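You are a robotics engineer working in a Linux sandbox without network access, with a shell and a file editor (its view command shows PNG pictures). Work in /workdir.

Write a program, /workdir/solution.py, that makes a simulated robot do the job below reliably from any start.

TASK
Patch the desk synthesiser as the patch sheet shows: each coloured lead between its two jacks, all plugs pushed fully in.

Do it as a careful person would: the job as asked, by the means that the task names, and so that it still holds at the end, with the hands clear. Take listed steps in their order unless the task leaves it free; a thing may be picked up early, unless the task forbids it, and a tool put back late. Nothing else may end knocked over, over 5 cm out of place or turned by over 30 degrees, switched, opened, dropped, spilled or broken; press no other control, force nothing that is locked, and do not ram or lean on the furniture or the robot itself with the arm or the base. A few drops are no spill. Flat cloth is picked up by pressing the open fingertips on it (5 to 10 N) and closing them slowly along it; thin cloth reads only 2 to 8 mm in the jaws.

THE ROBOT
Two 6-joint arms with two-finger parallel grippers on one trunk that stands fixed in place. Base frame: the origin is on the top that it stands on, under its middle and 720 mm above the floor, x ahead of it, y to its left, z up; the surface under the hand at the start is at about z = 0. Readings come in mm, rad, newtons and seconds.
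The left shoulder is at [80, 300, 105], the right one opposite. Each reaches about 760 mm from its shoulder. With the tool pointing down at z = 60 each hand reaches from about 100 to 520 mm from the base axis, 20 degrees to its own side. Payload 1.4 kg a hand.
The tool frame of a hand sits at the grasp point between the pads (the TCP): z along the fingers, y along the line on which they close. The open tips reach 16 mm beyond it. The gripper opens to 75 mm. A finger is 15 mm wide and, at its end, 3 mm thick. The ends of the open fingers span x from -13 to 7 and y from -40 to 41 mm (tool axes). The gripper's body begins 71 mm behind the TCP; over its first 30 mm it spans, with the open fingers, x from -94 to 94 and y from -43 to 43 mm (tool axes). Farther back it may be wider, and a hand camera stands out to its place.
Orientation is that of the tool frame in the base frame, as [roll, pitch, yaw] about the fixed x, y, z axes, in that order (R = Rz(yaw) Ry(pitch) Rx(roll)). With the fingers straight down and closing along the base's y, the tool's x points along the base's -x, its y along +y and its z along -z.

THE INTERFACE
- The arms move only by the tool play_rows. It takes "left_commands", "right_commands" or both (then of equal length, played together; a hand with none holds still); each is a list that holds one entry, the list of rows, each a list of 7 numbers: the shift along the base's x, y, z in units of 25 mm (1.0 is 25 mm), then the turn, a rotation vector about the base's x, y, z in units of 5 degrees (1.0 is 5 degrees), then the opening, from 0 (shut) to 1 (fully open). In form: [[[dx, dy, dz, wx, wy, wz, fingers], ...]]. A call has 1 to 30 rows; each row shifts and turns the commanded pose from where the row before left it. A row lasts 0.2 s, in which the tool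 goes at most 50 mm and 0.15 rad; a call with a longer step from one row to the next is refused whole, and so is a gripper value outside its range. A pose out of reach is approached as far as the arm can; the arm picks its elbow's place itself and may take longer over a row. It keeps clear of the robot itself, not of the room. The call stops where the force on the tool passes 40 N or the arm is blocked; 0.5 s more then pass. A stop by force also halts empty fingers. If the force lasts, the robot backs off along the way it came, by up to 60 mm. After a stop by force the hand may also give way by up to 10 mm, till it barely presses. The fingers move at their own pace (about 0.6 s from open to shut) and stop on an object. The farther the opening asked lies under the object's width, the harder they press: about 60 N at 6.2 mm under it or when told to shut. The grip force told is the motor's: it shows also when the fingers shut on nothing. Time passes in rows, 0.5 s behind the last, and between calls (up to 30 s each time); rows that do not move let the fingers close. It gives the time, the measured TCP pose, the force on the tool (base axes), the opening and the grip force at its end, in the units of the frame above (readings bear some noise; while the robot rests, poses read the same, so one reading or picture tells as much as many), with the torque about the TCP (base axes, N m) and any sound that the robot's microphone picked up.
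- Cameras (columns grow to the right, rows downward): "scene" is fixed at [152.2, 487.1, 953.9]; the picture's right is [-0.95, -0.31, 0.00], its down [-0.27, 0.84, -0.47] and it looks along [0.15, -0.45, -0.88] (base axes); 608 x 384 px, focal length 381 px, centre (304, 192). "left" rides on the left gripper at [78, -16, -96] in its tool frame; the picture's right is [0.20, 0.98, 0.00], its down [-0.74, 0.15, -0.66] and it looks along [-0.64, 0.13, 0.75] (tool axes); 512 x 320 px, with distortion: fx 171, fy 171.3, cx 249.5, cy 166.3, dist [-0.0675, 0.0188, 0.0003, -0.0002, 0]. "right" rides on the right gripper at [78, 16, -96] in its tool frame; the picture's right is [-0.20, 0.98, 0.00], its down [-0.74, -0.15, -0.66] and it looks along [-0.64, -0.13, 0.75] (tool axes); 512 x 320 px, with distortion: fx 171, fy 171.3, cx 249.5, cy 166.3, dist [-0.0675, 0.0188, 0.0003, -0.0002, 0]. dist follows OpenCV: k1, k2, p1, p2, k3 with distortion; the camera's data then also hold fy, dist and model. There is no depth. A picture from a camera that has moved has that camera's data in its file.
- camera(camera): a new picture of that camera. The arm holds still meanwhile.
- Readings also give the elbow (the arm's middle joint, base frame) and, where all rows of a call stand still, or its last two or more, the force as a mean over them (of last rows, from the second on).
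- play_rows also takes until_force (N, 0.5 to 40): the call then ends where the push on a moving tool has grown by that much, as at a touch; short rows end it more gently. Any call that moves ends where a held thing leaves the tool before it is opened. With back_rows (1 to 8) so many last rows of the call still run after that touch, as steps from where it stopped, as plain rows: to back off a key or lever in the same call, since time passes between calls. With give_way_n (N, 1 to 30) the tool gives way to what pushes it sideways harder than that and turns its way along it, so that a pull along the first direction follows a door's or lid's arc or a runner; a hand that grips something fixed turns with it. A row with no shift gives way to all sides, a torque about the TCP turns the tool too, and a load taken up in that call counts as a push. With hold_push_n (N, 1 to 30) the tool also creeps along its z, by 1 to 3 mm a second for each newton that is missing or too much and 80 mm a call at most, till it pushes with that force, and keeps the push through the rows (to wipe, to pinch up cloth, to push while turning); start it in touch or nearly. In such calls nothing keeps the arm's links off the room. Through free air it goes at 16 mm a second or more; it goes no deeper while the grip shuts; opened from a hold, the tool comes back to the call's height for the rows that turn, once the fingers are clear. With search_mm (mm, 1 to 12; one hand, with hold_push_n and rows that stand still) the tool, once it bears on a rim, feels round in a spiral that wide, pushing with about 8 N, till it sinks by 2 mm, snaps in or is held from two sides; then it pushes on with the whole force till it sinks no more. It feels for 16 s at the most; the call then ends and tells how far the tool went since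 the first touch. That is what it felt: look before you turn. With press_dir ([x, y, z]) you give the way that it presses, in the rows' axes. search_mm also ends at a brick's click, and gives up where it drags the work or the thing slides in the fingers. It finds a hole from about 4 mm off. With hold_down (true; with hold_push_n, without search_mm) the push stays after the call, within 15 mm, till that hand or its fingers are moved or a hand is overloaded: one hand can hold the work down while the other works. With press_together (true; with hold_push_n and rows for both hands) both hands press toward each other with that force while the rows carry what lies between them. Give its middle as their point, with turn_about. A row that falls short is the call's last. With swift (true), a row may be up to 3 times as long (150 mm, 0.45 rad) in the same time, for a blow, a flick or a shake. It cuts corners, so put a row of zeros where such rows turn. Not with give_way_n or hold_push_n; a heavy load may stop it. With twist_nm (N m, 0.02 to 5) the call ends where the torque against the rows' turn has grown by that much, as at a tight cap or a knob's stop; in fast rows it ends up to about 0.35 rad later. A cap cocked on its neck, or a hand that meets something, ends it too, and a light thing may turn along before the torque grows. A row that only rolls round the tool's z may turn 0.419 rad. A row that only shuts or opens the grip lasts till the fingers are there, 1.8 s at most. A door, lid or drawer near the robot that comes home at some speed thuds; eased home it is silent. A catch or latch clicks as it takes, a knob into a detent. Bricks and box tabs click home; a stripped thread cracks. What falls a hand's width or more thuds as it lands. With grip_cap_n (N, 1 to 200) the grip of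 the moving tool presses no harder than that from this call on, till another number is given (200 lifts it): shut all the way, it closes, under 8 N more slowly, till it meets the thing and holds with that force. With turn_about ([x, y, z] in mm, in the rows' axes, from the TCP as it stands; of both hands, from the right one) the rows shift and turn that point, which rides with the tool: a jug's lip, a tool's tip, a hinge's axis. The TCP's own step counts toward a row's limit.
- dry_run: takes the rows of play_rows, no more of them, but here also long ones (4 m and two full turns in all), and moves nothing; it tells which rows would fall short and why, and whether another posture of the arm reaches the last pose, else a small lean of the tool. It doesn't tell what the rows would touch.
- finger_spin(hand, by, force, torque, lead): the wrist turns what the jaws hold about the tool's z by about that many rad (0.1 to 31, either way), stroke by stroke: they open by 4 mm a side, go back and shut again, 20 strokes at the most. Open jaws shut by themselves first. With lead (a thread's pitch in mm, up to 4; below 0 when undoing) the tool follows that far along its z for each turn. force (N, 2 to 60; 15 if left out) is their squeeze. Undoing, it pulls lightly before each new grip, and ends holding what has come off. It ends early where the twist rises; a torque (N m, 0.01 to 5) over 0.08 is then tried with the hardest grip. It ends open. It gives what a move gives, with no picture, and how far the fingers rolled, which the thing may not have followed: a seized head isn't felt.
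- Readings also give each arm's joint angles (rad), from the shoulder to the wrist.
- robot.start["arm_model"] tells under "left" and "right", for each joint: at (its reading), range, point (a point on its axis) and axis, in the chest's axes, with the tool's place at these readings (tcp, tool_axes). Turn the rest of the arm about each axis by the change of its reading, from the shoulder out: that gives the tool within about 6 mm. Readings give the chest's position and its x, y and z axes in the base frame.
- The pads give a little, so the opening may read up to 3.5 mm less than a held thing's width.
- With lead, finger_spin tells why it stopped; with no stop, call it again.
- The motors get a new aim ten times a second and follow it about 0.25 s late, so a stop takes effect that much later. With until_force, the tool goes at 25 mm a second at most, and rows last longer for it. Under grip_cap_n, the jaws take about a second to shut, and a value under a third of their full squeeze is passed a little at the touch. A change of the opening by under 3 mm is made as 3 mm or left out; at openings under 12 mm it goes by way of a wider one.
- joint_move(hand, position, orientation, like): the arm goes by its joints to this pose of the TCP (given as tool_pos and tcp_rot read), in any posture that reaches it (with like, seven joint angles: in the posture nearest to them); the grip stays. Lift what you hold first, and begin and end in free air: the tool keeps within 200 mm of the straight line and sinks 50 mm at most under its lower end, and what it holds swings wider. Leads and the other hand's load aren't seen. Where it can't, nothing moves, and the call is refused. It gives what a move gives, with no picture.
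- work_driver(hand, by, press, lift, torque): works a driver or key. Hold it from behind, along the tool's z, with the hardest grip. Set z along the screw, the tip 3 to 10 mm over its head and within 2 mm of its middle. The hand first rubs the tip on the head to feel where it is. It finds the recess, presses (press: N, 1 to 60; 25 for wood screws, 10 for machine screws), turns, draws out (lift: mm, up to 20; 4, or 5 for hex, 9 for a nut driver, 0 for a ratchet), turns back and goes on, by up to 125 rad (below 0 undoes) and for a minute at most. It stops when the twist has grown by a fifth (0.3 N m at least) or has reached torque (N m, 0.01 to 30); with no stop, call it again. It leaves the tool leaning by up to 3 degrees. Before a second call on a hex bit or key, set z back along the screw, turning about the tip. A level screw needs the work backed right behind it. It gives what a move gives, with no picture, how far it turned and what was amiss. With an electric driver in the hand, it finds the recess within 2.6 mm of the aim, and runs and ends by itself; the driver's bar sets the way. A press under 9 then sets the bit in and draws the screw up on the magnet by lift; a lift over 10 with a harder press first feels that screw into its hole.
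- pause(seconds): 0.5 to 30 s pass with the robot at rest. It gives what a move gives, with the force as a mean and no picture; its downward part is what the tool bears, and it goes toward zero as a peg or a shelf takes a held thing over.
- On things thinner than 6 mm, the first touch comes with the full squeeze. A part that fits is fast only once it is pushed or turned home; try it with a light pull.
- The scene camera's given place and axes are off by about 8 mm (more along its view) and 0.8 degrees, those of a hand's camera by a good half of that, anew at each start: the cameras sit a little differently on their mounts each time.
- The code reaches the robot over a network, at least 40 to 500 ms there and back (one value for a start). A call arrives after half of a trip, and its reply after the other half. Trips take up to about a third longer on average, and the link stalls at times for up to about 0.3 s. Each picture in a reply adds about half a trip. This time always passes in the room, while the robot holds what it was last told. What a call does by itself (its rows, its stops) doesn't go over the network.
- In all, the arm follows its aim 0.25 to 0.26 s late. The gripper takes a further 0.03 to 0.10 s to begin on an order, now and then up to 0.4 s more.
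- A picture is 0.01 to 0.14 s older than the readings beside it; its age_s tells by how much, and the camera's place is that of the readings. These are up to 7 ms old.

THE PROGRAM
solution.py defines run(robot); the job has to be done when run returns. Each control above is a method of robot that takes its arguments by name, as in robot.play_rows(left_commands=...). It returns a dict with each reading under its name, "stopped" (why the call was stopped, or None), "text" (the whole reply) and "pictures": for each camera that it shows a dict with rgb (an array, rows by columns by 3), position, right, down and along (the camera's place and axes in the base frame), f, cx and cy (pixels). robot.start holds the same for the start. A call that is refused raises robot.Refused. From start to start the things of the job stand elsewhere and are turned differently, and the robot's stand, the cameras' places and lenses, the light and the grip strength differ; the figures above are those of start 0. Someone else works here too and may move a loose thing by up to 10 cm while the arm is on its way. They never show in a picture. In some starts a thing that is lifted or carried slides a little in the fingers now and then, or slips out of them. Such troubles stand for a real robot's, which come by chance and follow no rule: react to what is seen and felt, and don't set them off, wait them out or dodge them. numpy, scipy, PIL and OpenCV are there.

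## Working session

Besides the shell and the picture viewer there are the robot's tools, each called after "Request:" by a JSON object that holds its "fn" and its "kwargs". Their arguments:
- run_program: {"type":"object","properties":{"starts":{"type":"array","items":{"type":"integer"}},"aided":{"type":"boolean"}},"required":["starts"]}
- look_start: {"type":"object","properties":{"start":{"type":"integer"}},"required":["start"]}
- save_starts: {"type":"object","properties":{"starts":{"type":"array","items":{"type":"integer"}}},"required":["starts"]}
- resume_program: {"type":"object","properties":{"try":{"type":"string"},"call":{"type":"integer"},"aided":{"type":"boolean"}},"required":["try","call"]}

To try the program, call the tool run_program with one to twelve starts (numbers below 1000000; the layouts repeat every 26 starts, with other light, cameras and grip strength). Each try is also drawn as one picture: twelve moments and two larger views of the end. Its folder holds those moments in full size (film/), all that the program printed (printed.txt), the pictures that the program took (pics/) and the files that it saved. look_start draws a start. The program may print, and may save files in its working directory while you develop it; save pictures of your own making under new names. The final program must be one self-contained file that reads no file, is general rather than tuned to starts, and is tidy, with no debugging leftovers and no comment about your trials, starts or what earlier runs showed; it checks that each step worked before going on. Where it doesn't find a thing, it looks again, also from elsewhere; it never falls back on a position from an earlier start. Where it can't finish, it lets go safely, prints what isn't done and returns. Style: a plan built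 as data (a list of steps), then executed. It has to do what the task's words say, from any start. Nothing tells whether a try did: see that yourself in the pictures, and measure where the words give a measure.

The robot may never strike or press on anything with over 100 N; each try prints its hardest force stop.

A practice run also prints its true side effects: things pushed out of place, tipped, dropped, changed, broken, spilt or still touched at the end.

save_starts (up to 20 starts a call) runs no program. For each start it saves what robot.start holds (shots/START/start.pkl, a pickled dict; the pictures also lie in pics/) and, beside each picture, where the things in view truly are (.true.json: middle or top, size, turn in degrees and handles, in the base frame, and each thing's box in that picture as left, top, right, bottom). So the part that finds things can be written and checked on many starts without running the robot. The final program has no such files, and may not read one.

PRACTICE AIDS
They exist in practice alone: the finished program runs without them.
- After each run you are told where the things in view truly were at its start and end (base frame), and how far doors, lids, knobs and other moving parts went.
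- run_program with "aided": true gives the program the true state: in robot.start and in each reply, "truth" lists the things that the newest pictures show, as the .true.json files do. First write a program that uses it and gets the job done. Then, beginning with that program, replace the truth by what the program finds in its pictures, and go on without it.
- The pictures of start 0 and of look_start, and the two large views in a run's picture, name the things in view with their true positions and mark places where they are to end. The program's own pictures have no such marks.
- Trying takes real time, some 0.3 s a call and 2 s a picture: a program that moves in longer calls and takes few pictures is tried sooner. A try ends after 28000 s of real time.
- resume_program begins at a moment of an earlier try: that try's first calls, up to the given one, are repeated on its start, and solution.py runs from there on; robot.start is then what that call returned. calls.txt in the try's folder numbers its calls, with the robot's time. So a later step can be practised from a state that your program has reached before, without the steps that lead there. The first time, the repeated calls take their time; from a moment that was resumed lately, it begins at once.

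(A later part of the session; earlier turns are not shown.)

```bash
cd /workdir && cat exp/holds5.py; cat lib.py; cat exp/brief.py exp/stats.py exp/holds2.py exp/dragt.py
```

```text
import sys,re; sys.path.insert(0,'/workdir')
from lib import *
np.set_printoptions(linewidth=220,suppress=True,precision=2)
D=[s for s in pickle.load(open('/workdir/tmp/holds.pkl','rb')) if abs(s['tilt']-90)<3.5 and abs(s['yaw'])<4]
def match(view,image,hidden,place,front):
    centre, axis = place[:3, 3], place[:3, 0]
    sight = unit(centre)
    side = np.cross(axis, sight)
    sine = max(np.linalg.norm(side), 0.3)
    pixel = np.linalg.norm(centre) * sight[2] ** 1.3 / view.focal[0] if sight[2] > 0.2 else 3
    model, weight = plug_outline(round(20 * math.sqrt(1 - sine ** 2) / sine) / 20, max(round(4 * pixel), 2) / 4)
    points = centre + ALONG[..., None] * axis + ACROSS[..., None] * unit(side)
    seen, shown = view.sample(image, points)
    covered = view.sample(hidden, points)[0]
    weight = weight * (1 - 0.7 * covered)*(1-ramp(ALONG,front-4,front+4))
    return likeness(model, seen, weight)
res={}
for s in D:
    view=View(s['pic']); maps=colour_maps(view); im=maps[s['colour']]; oth=np.maximum(np.minimum(sum(maps.values()),1)-im,0)
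    local=inverse(s['mount'])@s['held']; upw=np.cross(unit(local[:3,3]),local[:3,1])
    true=carry(inverse(s['cam']),s['true']); t=(true-local[:3,3])@upw
    res.setdefault('none',[]).append((s['colour'],t,1,t))
    for front in (60,8,0,-8,-14):
        f=lambda v: match(view,im,oth,moved(local,v@[upw,local[:3,1]]),front)
        v=climb(lambda v:f(v)-0.003*np.sum((v/[3,.7])**2),np.zeros(2),(1.5,1))
        res.setdefault(front,[]).append((s['colour'],t-v[0],f(v),t))
pickle.dump(res,open('/workdir/tmp/h5.pkl','wb'))
for k,R in res.items():
    print(k,' '.join('%s %.2f±%.2f(%.2f)'%(c[0],np.median([r[1] for r in R if r[0]==c]),np.std([r[1] for r in R if r[0]==c]),np.median([r[2] for r in R if r[0]==c])) for c in HUES),'p95 %.2f'%np.percentile([abs(r[1]) for r in R],95),'score p2 %.2f'%np.percentile([r[2] for r in R],2))
import glob, time
for f in sorted(glob.glob('/workdir/src/*.py')): exec(compile(open(f).read(),f,'exec'))
from mont import *
import sys,re,glob
# per run: only steps that were not plain
for d in sorted(sum([glob.glob(f'/workdir/runs/{a}*') for a in sys.argv[1:]],[])):
    print('==',d.split('/')[-1])
    steps=[]
    for l in open(d+'/dbg.txt'):
        m=re.match(r'\[(\d+)\] (\w+) ?(.*)',l)
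        if not m: continue
        i,w,rest=int(m[1]),m[2],m[3]
        if w=='STEP': steps.append([i,rest,[]]); continue
        n=[float(x) for x in re.findall(r'-?\d+\.?\d*',rest)]
        e=steps[-1][2] if steps else []
        if w=='take': e.append('%d:take%s(%d,%d,%d)c%.1f>%s'%(i,'L' if 'left' in rest else 'R',*n[:3],n[-2] if 'None' not in rest else n[-1],rest.split()[-1]))
        if w=='drag': e.append('%d:DRAG%s(%d,%d,%d)>(%d,%d,%d)'%(i,'L' if 'left' in rest else 'R',*n[:3],*n[-4:-1]))
        if w=='lay': e.append('LAY')
        if w=='hoist': e.append('HOIST')
        if w=='stuck': e.append('miss' if n[0]<5 else 'half')
        if w=='gripped': e.append('GRIP')
        if w=='PRINT' and 'calls' not in rest: e.append('%d!%s!'%(i,rest.split(': ',1)[-1][:48].strip()))
    order=''
    for (i,name,e),nx in zip(steps,steps[1:]+[[10**4]]):
        if 'lead into' in name: order+=name[0]
        if 'lead into' in name and (len([x for x in e if x not in('miss','half')])>1 or nx[0]-i>40) or any('!' in x and 'patched' not in x for x in e): print('  ',i,name[:1]+name[name.find('into')+4:][:20],' '.join(e)[:420])
    print('   order',order)
import sys,re,glob; sys.path.insert(0,'/workdir')
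from lib import *
for d in sorted(glob.glob(f'/workdir/runs/{sys.argv[1]}*')):
    run=d.split('/')[-1]; L=log(run); out=[]; syn=None
    lim=int(sys.argv[2]) if len(sys.argv)>2 else 10**6
    def synth(i):
        s=[t for t in L[i][2].get('truth') or [] if 'synth' in t['name']]
        return np.array([*s[0]['centre'][:2],s[0]['yaw']*3.5]) if s else None
    for line in open(d+'/dbg.txt'):
        m=re.match(r'\[(\d+)\] (\w+)(.*)',line)
        if not m: continue
        i,w,rest=int(m[1]),m[2],m[3]
        if i>lim: break
        nums=[float(x) for x in re.findall(r'-?\d+\.?\d*',rest)]
        if w=='take': out.append('\n  %d %s%s%s:'%(i,rest.split()[0][0],rest.split()[-1],'L' if 'left' in rest else 'R'))
        if w=='hold': out.append('h(%.1f,%.1f,%.2f)'%tuple(nums[:3]))
        if w=='press' and nums[1]>0:
            a,b=synth(i-1),synth(i); mv=0 if a is None or b is None else np.linalg.norm(a-b)
            out.append('%s%.0fN'%('SNAP' if 'snap' in rest else 'p',-nums[5])+('(slid%.0f)'%mv if mv>1.5 else ''))
        if w=='stuck': out.append('[%.1f,%.1f,%.1f]'%tuple(nums[:3]))
        if w=='lay': out.append('LAY(%d)'%nums[2])
        if w=='hoist': out.append('HOIST')
        if w=='gripped': out.append('GRIP')
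        if w=='seating' and not(-2<nums[1]<2.5 and nums[3]>.78): out.append('s%d(%.1f,%.2f)'%(nums[0],nums[1],nums[3]))
        if w=='PRINT' and 'calls' not in rest: out.append('!'+rest.split(': ',1)[-1][:46].strip()+'!')
    text=' '.join(out).split('\n')
    plain=[t for t in text if re.fullmatch(r'\s*\d+ \w+: h\([^)]*\) (p\d+N \[[^\]]*\] )?SNAP\d+N\s*',t)]
    print(run,'plain',len(plain),'of which first poke',sum('[' not in t for t in plain)); print('\n'.join(t[:330] for t in text if t not in plain and t.strip()))
import sys,glob; sys.path.insert(0,'/workdir')
from lib import *
np.set_printoptions(linewidth=200,suppress=True,precision=1)
def synth_at(L):
    out=[];last=None
    for n,k,r in L:
        s=[t for t in r.get('truth') or [] if t['name']=='desk synthesiser']
        if s: last=(*s[0]['centre'][:2],s[0]['yaw'])
        out.append(last)
    first=next((o for o in out if o),None)
    return [o or first for o in out]
def panels(L):
    S=synth_at(L); P={}
    for key in set(S):
        if key is None: continue
        T=pose(about_z((key[2]+180)%180-90),(*key[:2],0))@pose(None,(-66,0,0))
        pts={tuple(t['centre']) for (n,k,r),s in zip(L,S) if s==key and n=='camera' and 'panel' in dict(r.get('notes',[])) and 'hold' not in dict(r['notes']) for t in r.get('truth') or [] if t['name'].endswith('plug') and abs(t['centre'][2]-30)<.6}
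        if len(pts)<2: continue
        q=carry(inverse(T),np.array(list(pts))); j=np.round(5.5-q[:,1]/32); res=q-np.array([jack_point(i)-(11.5,0,0) for i in j])
        good=(abs(res[:,0])<2.8)&(abs(res[:,1])<2.5)
        if good.sum()<2: continue
        q,res=q[good],res[good]
        A=np.r_[np.c_[np.ones(len(q)),q[:,1]],[[1,0]],[[0,60]]]; b,a=np.linalg.lstsq(A,np.r_[res[:,0],0,0],rcond=None)[0]
        P[key]=T@nudge([b,res[:,1].mean(),0,0,0,-a])
    return [P.get(s) for s in S]
def samples(run,lim=900):
    L=log(run)[:lim]; P=panels(L); last={}
    for i,(n,k,r) in enumerate(L):
        notes=dict(r.get('notes',[]))
        for kk in ('plugs','down'):
            if kk in notes: last[kk]=i
        if 'hold' in notes and P[i] is not None and 'panel' in notes:
            h=notes['hold']; cam=notes['panel']['fit'][0]
            est=cam@inverse(h['mount'])@h['held']
            t=min((t for t in r['truth'] if t['name']==h['colour']+' plug'),key=lambda t:np.linalg.norm(carry(inverse(P[i]),t['centre'])-est[:3,3]))
            yield dict(run=run,i=i,side=k['camera'],colour=h['colour'],held=h['held'],mount=h['mount'],cam=cam,est=est,fit=cam@inverse(h['mount'])@h['fit'],true=carry(inverse(P[i]),t['centre']),tilt=t['tilt'],yaw=(t['yaw']-heading_of(P[i][:3,0]))%180-90,pic=r['pictures'][k['camera']],hover=L[last['plugs']],ihover=last['plugs'],tool=h['tool'])
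if __name__=='__main__':
  D=[]
  for d in sorted(g for a in sys.argv[1:] for g in glob.glob(f'/workdir/runs/{a}*')): D+=list(samples(d.split('/')[-1]))
  pickle.dump(D,open('/workdir/tmp/holds.pkl','wb'))
  for c in HUES:
    for side in('left','right'):
      S=[s for s in D if s['colour']==c and s['side']==side]
      if not S: continue
      for k in('est','fit'):
        e=np.array([s['true']-s[k][:3,3] for s in S]); print(c,side,k,len(S),'med',np.median(e,0),'mad',1.48*np.median(abs(e-np.median(e,0)),0))
  for s in D:
    e=s['true']-s['fit'][:3,3]
    if abs(e[0])>2.5 or np.hypot(*e[1:])>1.9 or abs(s['tilt']-90)>3.5: print(s['run'][4:],s['i'],s['side'][0],s['colour'],'est',s['true']-s['est'][:3,3],'fit',e,'tilt',s['tilt'],'yaw %.0f'%s['yaw'],'axis',np.degrees(s['est'][1:3,0]))
import sys,time,re; sys.path.insert(0,'/workdir')
from lib import *
def dbg(*a): print(*a)
class R: pass
ims=[]
for a in sys.argv[1:]:
    run,i,c,jack,seated=a.split(':'); L=log(run); n,k,r=L[int(i)]; nt=dict(r['notes'])['plugs']
    rb=R(); rb.start=L[0][2]; job=Job(rb)
    p=[float(x) for x in [l for l in open(f'/workdir/runs/{run}/dbg.txt') if ' cal ' in l][-1].rsplit('[',1)[1].strip(']\n').split()]
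    job.panel=nt.get('panel',pose(about_z(p[5]),p[:3])); job.patch={'red':[0,2],'yellow':[1,8],'blue':[3,5],'green':[7,10],'orange':[9,11]}
    job.seated=nt.get('seated') or {j:next(c for c in job.patch if j in job.patch[c]) for j in map(int,filter(None,seated.split(',')))}
    col=next(x for x in job.patch if x[0]==c)
    pp=PlugPicture(Sighting(View(r['pictures'][k['camera']]),None,nt['camera']))
    plugs=[q for q in pp.find([col],pp.eye+nt['camera'][:3,2]*100,300) if job.is_loose(q,pp.eye)]
    f=lambda pl:'(%d,%d,%d)'%(*pl[:2,3],heading_of(pl[:3,0]))
    print(a,[f(q.place)+'%.2f/%.2f%+d'%q[2:] for q in plugs])
    plugs=[q for q in plugs if q.score>0.8] or plugs[:1]
    if not plugs: continue
    t=time.time(); tg=job.targets(int(jack)); ch=job.choose(plugs,tg); t1=time.time()
    d=job.plan_drag(plugs,tg,pp,ch.cost)
    print('   pick %.1f'%ch.cost,ch.grasp and (ch.grasp.arm.side,ch.grasp[1:]),'%.1fs %.1fs'%(t1-t,time.time()-t1),'drag %.1f'%d.cost,d.stretch and (f(d.plug.place),'at',f(d.stretch.place),'%.2f/%.2f%+d'%d.stretch[2:],d.grasp.arm.side,d.grasp[1:],np.round(d.shift),f(trailing(d))))
    c0=plugs[0].place[:3,3]; st=np.arange(-170,130,0.8)
    g=patch_of(c0[0]-st-40,c0[1]-st-20,4); im=np.ascontiguousarray(pp.view.sample(pp.view.rgb,carry(pp.to_camera,g))[0]); im=(255*(im/255.)**0.7).astype(np.uint8)
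    Q=lambda x:(int((c0[1]-20-x[1]+170)/0.8),int((c0[0]-40-x[0]+170)/0.8))
    cv2.polylines(im,[np.array([Q(x) for x in carry(job.panel,[(0,212,0),(0,-212,0),(135,-212,0),(135,212,0)])])],True,(255,255,255),1)
    for q in plugs:
        for s in pp.cord_of(q): cv2.circle(im,Q(s.place[:3,3]),1,(255,255,255),-1)
    if d.plug:
        cv2.arrowedLine(im,Q(d.stretch.place[:3,3]),Q(d.stretch.place[:3,3]+d.shift),(255,0,255),1)
        for sf in (0,1,1.4): e=trailing(d,sf); cv2.line(im,Q(carry(e,(-20,0,0))),Q(carry(e,(20,0,0))),(0,255,255),2 if sf==1 else 1)
    cv2.putText(im,a[:22],(3,12),0,.45,(255,255,0)); ims.append(im)
save('tmp/a.png',mont(ims,4))
```

```bash
cd /workdir && python3 exp/brief.py 021 | head -150
```

```text
== 021_start28
   223 o ENVELOPE OUT 225:takeR(448,-418,-39)c-0.4>9 GRIP
   258 g AMPLIFIER IN 258:takeR(335,-345,0)c2.8>10 269:takeR(338,-306,-4)c7.9>10 274:DRAGR(290,-243,-30)>(236,-239,-21) 286:takeR(240,-243,-48)c3.9>10
   order bbyyrroogg
== 021_start31
   66 y SEQUENCER GATE 68:takeR(319,-286,-40)c0.1>1 miss miss miss
   148 b FILTER IN 150:takeL(414,297,16)c-0.3>5 miss miss miss
   239 r SEQUENCER PITCH 239:takeL(443,351,34)c-0.3>0 244:takeL(417,383,28)c-0.2>0 250:takeL(376,303,47)c-0.2>0
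   295 o AMPLIFIER LEVEL 295:takeR(565,-354,1)c-0.2>11 300:takeR(568,-394,2)c-0.2>11 306:takeR(385,-296,-39)c0.2>11
   328 o ENVELOPE OUT 334:takeR(271,-247,-36)c-0.1>9 miss miss miss miss miss LAY 399:takeR(273,-217,-16)c-0.2>9
   order yybbggrroo
== 021_start33
   94 r SEQUENCER PITCH 94:takeL(322,443,-1)c2.6>4 GRIP half GRIP
   162 r OSCILLATOR PITCH 172:DRAGL(243,379,19)>(249,419,-1) 184:takeL(239,446,37)c-0.4>2
   order yyrrbbggoo
== 021_start34
   147 g AMPLIFIER IN 147:takeR(493,-298,-22)c0.3>10 miss miss miss miss miss LAY 211:takeR(295,6,72)c0.9>10 miss miss miss miss miss LAY 273:takeR(357,-155,-12)c-0.2>10
   294 g FILTER OUT 300:takeR(561,-266,-23)c1.1>7 310!the right arm fell short of [348. -61. 105.]!
   310 g FILTER OUT 314:takeR(323,-116,-175)c5.9>None 323!the right arm fell short of [ 260. -238.  105.]!
   323 g FILTER OUT 330:takeR(290,-206,104)c0.8>7 372:takeR(289,-206,104)c3.3>7 416:takeR(289,-206,104)c5.4>7
   484 r SEQUENCER PITCH 484:takeL(497,360,1)c-0.3>0 half GRIP
   522 r OSCILLATOR PITCH 524:takeL(401,364,29)c-0.1>2 miss miss miss miss miss LAY 582:takeL(302,209,25)c-0.1>2
   order yybbggggoorr
== 021_start36
   79 b FILTER IN 81:takeL(333,393,35)c0.5>5 99!the left arm was stopped: stopped in row 18 (lef!
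   99 b FILTER IN GRIP 118!the fingers found no plug in FILTER IN!
   118 b FILTER IN 121:takeL(315,131,-37)c0.3>5 132!the left arm fell short of [301. 136.  40.]!
   166 y SEQUENCER GATE 170:DRAGR(358,-256,-55)>(289,-252,-33) 184:DRAGR(279,-273,-55)>(235,-246,-48) 198:DRAGR(221,-255,-70)>(175,-242,-59) 210:takeL(153,-248,-95)c3.8>1 215!the left arm was stopped: left hand out of reach!
   215 y SEQUENCER GATE 216:takeL(152,-252,-95)c5.1>1 217!the left arm was stopped: left hand out of reach!
   217 y SEQUENCER GATE 223:DRAGL(152,-248,-95)>(110,-245,-77) 232!the left arm was stopped: left hand out of reach!
   232 r SEQUENCER PITCH 234:takeL(541,464,20)c-0.4>0 252!the left arm was stopped: stopped in row 27 (lef!
   252 r SEQUENCER PITCH 262:takeL(469,480,25)c-0.4>0 273!the left arm fell short of [368. 298.  40.]!
   273 r SEQUENCER PITCH 288:takeL(384,281,-47)c0.6>0 293:DRAGL(377,264,-39)>(324,274,-31) 305:takeL(334,263,-41)c0.3>0 316!the left arm fell short of [371. 299.  40.]!
   316 r OSCILLATOR PITCH 318!the left arm fell short of [389. 293.  25.]!
   318 r OSCILLATOR PITCH 328:DRAGL(386,296,-11)>(332,304,-8) 340:takeL(383,277,-31)c3.8>2
   414 g AMPLIFIER IN 414:takeR(368,-226,-32)c2.9>10 416:takeR(338,-255,-31)c4.8>10 448!no green plug was found!
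   448 g AMPLIFIER IN 478!no green plug was found!
   478 g AMPLIFIER IN 508!no green plug was found!
   508 g FILTER OUT 538!no green plug was found!
   538 g FILTER OUT 568!no green plug was found!
   568 g FILTER OUT 598!no green plug was found!
   609 r SEQUENCER PITCH 634:takeL(349,244,-11)c3.9>0 657:takeL(349,243,-11)c6.0>0 678!the left arm was stopped: stopped in row 18 (lef!
   678 r SEQUENCER PITCH 690:DRAGL(396,290,33)>(324,244,33) 698!the left arm fell short of [284. 216.  28.]!
   698 r SEQUENCER PITCH 710:DRAGL(389,269,30)>(316,226,30) 722!the left arm fell short of [258. 187.  30.]!
   722 y SEQUENCER GATE 739!the left arm fell short of [235. 292. 140.]!
   739 y SEQUENCER GATE 765!no yellow plug was found!
   765 y SEQUENCER GATE 769:takeL(102,-241,-104)c6.5>1 772!the left arm was stopped: left hand out of reach!
   772 b FILTER IN 774:takeL(315,108,-50)c0.5>5 miss miss miss
   820 g FILTER OUT 827:takeL(127,-239,-79)c0.6>7 831:takeL(126,-271,-72)c3.0>7 832!the left arm was stopped: left hand out of reach!
   832 g FILTER OUT 833!the left arm was stopped: left hand out of reach!
   833 g FILTER OUT 834!the left arm was stopped: left hand out of reach!
   834 g AMPLIFIER IN 835!the left arm was stopped: left hand out of reach!
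   835 g AMPLIFIER IN 836!the left arm was stopped: left hand out of reach!
   836 g AMPLIFIER IN 836:takeL(127,-239,-79)c3.1>10 837!the left arm was stopped: left hand out of reach!
   848 r SEQUENCER PITCH 861:DRAGL(374,282,50)>(374,337,3) 869!the left arm fell short of [303. 333.  25.]!
   869 r SEQUENCER PITCH 881:DRAGL(380,309,46)>(342,353,-20) 893:takeL(374,317,22)c3.8>0
   914 g AMPLIFIER IN 914:takeL(127,-239,-79)c5.1>10 916:takeL(126,-271,-72)c5.4>10 918!the left arm was stopped: left hand out of reach!
   918 g AMPLIFIER IN 919!the green plug didn't go into AMPLIFIER IN!
   919 g AMPLIFIER IN 919!the green plug didn't go into AMPLIFIER IN!
   922 car the right hand 922!green lead into AMPLIFIER IN; green lead into FI!
   order bbbbyyyyrrrrrooggggggrrryyybggggggrrggg
== 021_start38
   160 g AMPLIFIER IN 160:takeR(513,-341,15)c-0.0>10 GRIP
   order bbyyggoorr
== 021_start44
   210 g FILTER OUT 212:takeR(366,-387,-25)c-0.4>7 GRIP
   246 o AMPLIFIER LEVEL 246:takeR(317,-545,-21)c0.3>11 GRIP
   279 o ENVELOPE OUT 281:takeR(301,-461,-53)c-0.5>9 half GRIP
   order yybbrrggoo
== 021_start46
   169 y SEQUENCER GATE 171:takeR(414,-292,-7)c-0.1>1 half GRIP
   order bbrryyoogg
== 021_start48
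   182 r SEQUENCER PITCH 182:takeL(372,354,-10)c-0.3>0 187:takeL(373,391,2)c-0.3>0 195:DRAGL(304,327,49)>(255,305,44) 207:takeL(253,320,57)c0.5>0
   order bbyyggrroo
== 021_start49
   193 r SEQUENCER PITCH 193:takeL(539,194,-4)c-0.1>0 198:takeL(540,234,-3)c-0.2>0 204:takeL(341,155,43)c0.7>0 miss miss miss miss miss LAY 263:takeL(355,210,49)c0.5>0
   284 r OSCILLATOR PITCH 288:DRAGR(369,126,25)>(318,124,11) 305:takeL(363,123,22)c4.0>2 miss
   335 o AMPLIFIER LEVEL 335:takeR(510,-513,2)c-0.5>11 half GRIP
   419 r SEQUENCER PITCH 435:DRAGL(281,19,5)>(247,56,-7) 459:DRAGL(313,21,-28)>(268,53,-33) 463!the red cord doesn't lie as thought!
   463 r SEQUENCER PITCH 471:takeL(313,21,-28)c4.4>0 478:DRAGL(286,19,-12)>(327,118,-50) 490:takeL(347,108,-40)c-0.1>0
   order bbyyggrroorr
== 021_start50
   77 y SEQUENCER GATE 79:takeR(344,-245,-35)c3.6>1 85!the fingers closed to 3.0 mm, not on the yellow!
   85 y SEQUENCER GATE 106:takeR(372,-254,-39)c1.1>1 miss
   138 b OSCILLATOR RAMP 138:takeL(465,336,-4)c-0.3>3 GRIP
   208 g AMPLIFIER IN 208:takeR(455,-285,-11)c-0.3>10 213:takeR(446,-324,-10)c-0.2>10 221:DRAGL(315,-55,-66)>(271,-25,-58) 235!the left arm fell short of [248.  13.  28.]!
   235 g AMPLIFIER IN 246:DRAGL(344,95,-69)>(300,207,-68) 256!the left arm fell short of [269. 271.  28.]!
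   283 g FILTER OUT 287:DRAGL(328,145,-32)>(280,172,-32) 301:DRAGR(324,189,-5)>(287,156,26) 319:DRAGL(314,180,11)>(286,143,34) 331:takeL(307,159,8)c4.9>7
   352 r SEQUENCER PITCH 352:takeL(549,354,29)c1.5>0 HOIST
   376 r OSCILLATOR PITCH 380:DRAGL(571,311,41)>(515,399,26) 394:takeL(510,399,62)c1.3>2
   order yyybbggggrrooy
== 021_start51
   100 b OSCILLATOR RAMP 100:takeL(459,242,16)c-0.2>3 121!the left arm was stopped: stopped in row 18 (lef!
   121 b OSCILLATOR RAMP 124!the left arm fell short of [329.  47. 105.]!
   154 b FILTER IN 176:DRAGR(334,35,-14)>(291,11,-13) 186!the right arm fell short of [256.  26.  25.]!
   186 b FILTER IN 204:DRAGL(334,34,-11)>(299,133,-46) 212!the left arm fell short of [242. 198.  25.]!
   212 b FILTER IN 218:DRAGL(332,24,-20)>(290,19,-14) 230:takeR(286,-3,-21)c-0.0>5 miss miss miss miss
   312 r OSCILLATOR PITCH 314:takeL(459,331,20)c-0.3>2 LAY 336:takeL(293,110,-41)c4.5>2 LAY 362:takeL(308,86,-37)c0.1>2
   444 g AMPLIFIER IN 444:takeR(511,-416,21)c-0.4>10 446:takeR(527,-454,21)c-0.4>10 452:takeR(323,-373,-36)c0.2>10 half
   478 g FILTER OUT 480:takeR(311,-271,-16)c3.3>7 485:DRAGR(302,-264,-16)>(250,-248,-18) 497:takeR(268,-257,-45)c-0.3>7
   order yybbbbbbrroogg
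```

```bash
cd /workdir && for x in 31:68:110 31:334:375 34:147:185 51:230:275; do IFS=: read s a b <<< "$x"; echo == $s; awk -v a=$a -v b=$b '{i=substr($1,2)+0; if(i>=a&&i<=b) print}' runs/021_start$s/dbg.txt | grep -v sees | cut -c1-130; done
```

```text
== 31
[68] take yellow [ 319.24 -286.93] -40.64 right (False, 28, 0, 0, 28.0) 0.11 1
[73] touch 0.17 [-3.9 -0.2  9.1]
[73] down [-0.66 -0.78  0.23] 0.17
[79] hold [0.27 0.14] 0.87 10.1
[80] aimed -9 [0. 0.] [-9.87 -1.71 -2.04]
[81] aimed -6 [0. 0.] [-6.3   2.83  0.3 ]
[82] aimed -3 [0. 0.] [-3.51  0.71 -0.93]
[83] aimed 0.5 [0. 0.] [-3.    0.5  -0.78]
[84] press [15 16] [ 2.49  1.27 -0.34] [-10.7   3.6   1.7] 
[85] stuck [-4.12  2.05 -0.97]
[86] press [3.42 0.  ] [-6.1   0.52 -4.76] [ 1.   0.6 -0.9] 
[87] aimed -9 [0.  0.5] [-8.67  0.58  1.15]
[88] aimed -6 [0.  0.5] [-7.62  0.22  0.96]
[89] aimed -3 [0.  0.5] [-3.24 -2.85  0.6 ]
[90] aimed 0.5 [0.  0.5] [-0.71 -0.56  3.41]
[91] aimed 1.5 [0.  0.5] [1.42 2.53 2.48]
[92] aimed 1.5 [0.  0.5] [ 1.3   0.82 -0.14]
[93] press [15 16] [7.45 0.81 0.55] [-9.5  1.3  1.5] 
[94] stuck [ 0.7   1.95 -0.24]
[95] press [3.54 0.  ] [-7.26 -2.64 -6.4 ] [ 1.8  1.4 -0.9] 
[96] aimed -9 [-0.5 -1.5] [-9.52 -0.47 -1.96]
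[97] aimed -6 [-0.5 -1.5] [-7.49 -1.47 -1.72]
[98] aimed -3 [-0.5 -1.5] [-3.9   0.06  0.5 ]
[99] aimed 0.5 [-0.5 -1.5] [1.36 0.64 3.79]
[100] aimed 1.5 [-0.5 -1.5] [ 1.3  -0.48 -0.37]
[101] press [15 16] [ 7.07  0.09 -0.68] [-11.3  -0.8   0.9] 
[102] stuck [ 0.61  0.8  -1.15]
[103] press [3.26 0.  ] [-8.81 -2.97 -9.17] [0.4 0.7 0.6] 
[104] aimed -9 [-0.5  2.5] [-9.71  0.07  2.03]
[105] aimed -6 [-0.5  2.5] [-6.87  2.16  8.39]
[106] aimed -3 [-0.5  2.5] [-3.47 -0.74  4.41]
[107] aimed 0.5 [-0.5  2.5] [ 0.17 -0.96  3.97]
[108] aimed 1.5 [-0.5  2.5] [ 1.2  -0.7   0.94]
[109] aimed 1.5 [-0.5  2.5] [1.54 0.31 2.06]
[110] press [15 16] [19.77 -1.64  3.32] [-8.9  0.6 -0.3] snap
== 31
[334] take orange [ 271.43 -247.89] -36.23 right (False, 28, 0, 0, 28.0) -0.14 9
[339] touch -0.35 [-1.7  0.1 10.3]
[339] down [ 1.1  -1.28 -0.25] -0.35
[346] hold [-0.07  0.11] 0.89 10.1
[347] aimed -9 [0. 0.] [-10.15  -1.45  -3.24]
[348] aimed -6 [0. 0.] [-5.78  0.31  1.73]
[349] aimed -3 [0. 0.] [-3.74  0.5   1.24]
[350] aimed 0.5 [0. 0.] [-3.68  0.63  1.2 ]
[351] aimed 1.5 [0. 0.] [-3.11  0.51  1.66]
[352] aimed 1.5 [0. 0.] [-3.02  0.66  1.57]
[353] press [15 16] [ 6.84  1.27 -5.58] [-15.    2.    5.2] 
[354] panel weak 0.32 5
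[354] stuck [ 2.38  0.14 -6.09]
[355] press [1.26 0.  ] [ 0.75  0.83 -4.79] [0.4 0.5 1.7] 
[356] aimed -9 [0. 0.] [ 0.22  0.62 -4.43]
[357] aimed -6 [0. 0.] [-11.62  -6.87   0.88]
[358] aimed -3 [0. 0.] [-6.66  1.17  3.22]
[359] aimed 0.5 [0. 0.] [-3.34  1.3  -0.71]
[360] aimed 1.5 [0. 0.] [-2.09 -0.09 -2.59]
[361] aimed 1.5 [0. 0.] [-0.93 -0.15 -3.49]
[362] press [15 16] [ 4.7   1.31 -2.73] [-11.9   1.2  -0.2] 
[363] panel weak 0.33 5
[363] stuck [-0.68  0.46 -3.38]
[364] press [2.19 0.  ] [ 1.46  0.85 -2.87] [ 5.7  0.5 -5.6] 
[365] aimed -9 [0.  1.5] [-9.41 -0.79 10.65]
[366] aimed -6 [0.  1.5] [-6.66 -0.23  4.1 ]
[367] aimed -3 [0.  1.5] [-2.47  0.5   1.87]
[368] aimed 0.5 [0.  1.5] [-2.16  0.28 -0.29]
[369] aimed 1.5 [0.  1.5] [-1.06 -0.5  -1.34]
[370] aimed 1.5 [0.  1.5] [-0.96 -0.36 -1.22]
[371] press [15 16] [ 6.6   0.92 -0.76] [-10.6   0.7  -0.1] 
[372] stuck [ 0.41  0.46 -1.58]
[373] press [2.99 0.  ] [ 2.33  0.5  -0.12] [ 6.2  0.9 -5.5] 
[374] aimed -9 [0.  2.5] [-12.43  -0.43   7.02]
[375] aimed -6 [0.  2.5] [-8.88 -0.77  3.89]
== 34
[147] seating 5 [1.09 0.37] 0.92
[147] STEP green lead into AMPLIFIER IN
[147] take green [ 493.78 -298.16] -22.68 right (False, 28, 0, 0, 28.0) 0.3 10
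[155] touch 0.28 [-1.3  1.6  5.5]
[155] down [ 0.19 -0.02  0.31] 0.28
[161] hold [0.38 0.2 ] 0.77 10.3
[162] aimed -9 [0. 0.] [-9.87 -0.09 -1.43]
[163] aimed -6 [0. 0.] [-6.91 -0.96 -0.04]
[164] aimed -3 [0. 0.] [-4.06 -0.41 -1.15]
[165] aimed 0.5 [0. 0.] [-3.78 -0.13 -2.87]
[166] aimed 1.5 [0. 0.] [-3.54 -0.4  -2.7 ]
[167] aimed 1.5 [0. 0.] [-3.36 -0.65 -2.23]
[168] press [15 16] [26.45 -8.31  3.81] [-5.1 -1.  -2.5] 
[169] panel moved [14.56 -8.99  2.11 -0.   -0.02  0.05] 0.41
[169] stuck [4.14 0.12 1.99]
[170] press [19.04  0.  ] [16.63 -3.31  4.58] [ 8.5 -0.2 -5.3] 
[171] aimed -9 [0. 0.] [-18.43   2.95   5.54]
[172] aimed -6 [0. 0.] [-9.71  2.    0.99]
[173] aimed -3 [0. 0.] [-3.03  0.26  0.06]
[174] aimed 0.5 [0. 0.] [-0.75 -0.96 -0.99]
[175] aimed 1.5 [0. 0.] [ 1.41  0.37 -0.24]
[176] press [15 16] [19.05 -2.02  5.07] [-7.8 -0.8  0.5] 
[177] stuck [-6.95  8.57  3.86]
[178] press [22.9  0. ] [-6.26  0.12  1.46] [ 1.  -0.2  0.4] 
[179] aimed -9 [ 0.  -1.5] [-9.27 -0.4  -1.35]
[180] aimed -6 [ 0.  -1.5] [-8.75 -0.44 -1.55]
[181] aimed -3 [ 0.  -1.5] [-3.08  1.12 -1.66]
[182] aimed 0.5 [ 0.  -1.5] [ 0.73 -0.14 -1.75]
[183] press [15 16] [25.29  2.27  9.52] [-7.6 -0.1  1.8] 
[184] stuck [-0.85 12.65  8.76]
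[185] press [22.94  0.  ] [-8.28 -0.15 -2.63] [0.4 0.9 0.5] 
== 51
[230] take blue [286.19  -3.95] -21.59 right (False, 28, 0, 0, 28.0) -0.0 5
[237] touch -1.31 [-1.1  0.9  5.4]
[237] down [-0.1  -0.42 -1.28] -1.31
[243] hold [-2.45 -0.78] 0.75 10.4
[244] aimed -9 [0. 0.] [-10.2   -1.5   -0.77]
[245] aimed -6 [0. 0.] [-6.33 -1.46 -1.87]
[246] aimed -3 [0. 0.] [-5.28  0.07 -0.68]
[247] aimed 0.5 [0. 0.] [-4.88 -0.41 -0.69]
[248] press [15 16] [ 5.32 -2.47  1.18] [-13.8   1.6   2.5] 
[249] stuck [1.22 0.14 0.89]
[250] press [0.9 0. ] [-2.13  1.54  1.75] [1.3 1.3 0.5] 
[251] aimed -9 [ 0. -1.] [-2.92  1.68  1.4 ]
[252] aimed -6 [ 0. -1.] [-3.25  1.81  1.05]
[253] aimed -3 [ 0. -1.] [-2.67  1.19  1.05]
[254] aimed 0.5 [ 0. -1.] [-1.76  0.72  0.88]
[255] aimed 1.5 [ 0. -1.] [-1.17  0.38  0.82]
[256] aimed 1.5 [ 0. -1.] [-1.12  0.08  0.73]
[257] press [15 16] [ 3.07 -2.15  1.29] [-14.1   3.7   6.4] 
[258] stuck [-0.4   0.31  1.66]
[259] press [0.26 0.  ] [-3.26  1.82  0.53] [1.  1.6 3.5] 
[260] aimed -9 [ 0. -2.] [-4.07  2.09  0.25]
[261] aimed -6 [ 0. -2.] [-4.25  1.93 -0.  ]
[262] aimed -3 [ 0. -2.] [-3.44  1.01  0.12]
[263] aimed 0.5 [ 0. -2.] [-2.67  0.45 -0.14]
[264] aimed 1.5 [ 0. -2.] [-2.29  0.33 -0.23]
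[265] aimed 1.5 [ 0. -2.] [-1.56  0.07 -0.61]
[266] press [15 16] [ 2.74 -2.15 -0.04] [-13.4   4.   10.1] 
[267] stuck [-0.41  0.32  1.12]
[268] press [-0.06  0.  ] [-3.69  1.71 -0.9 ] [1.6 1.3 7.7] 
[269] aimed -9 [-1.5 -1. ] [-4.49  2.03 -1.05]
[270] aimed -6 [-1.5 -1. ] [-4.53  0.57 -1.37]
[271] aimed -3 [-1.5 -1. ] [-3.69 -0.55 -1.28]
[272] aimed 0.5 [-1.5 -1. ] [-3.03 -0.8  -1.33]
[273] press [15 16] [ 2.61 -2.4  -0.64] [-10.6   5.    7.9] 
[274] stuck [-0.09  0.28  0.61]
[275] press [-0.49  0.  ] [-5.82  0.66 -1.69] [3.7 1.9 5.9] 
```

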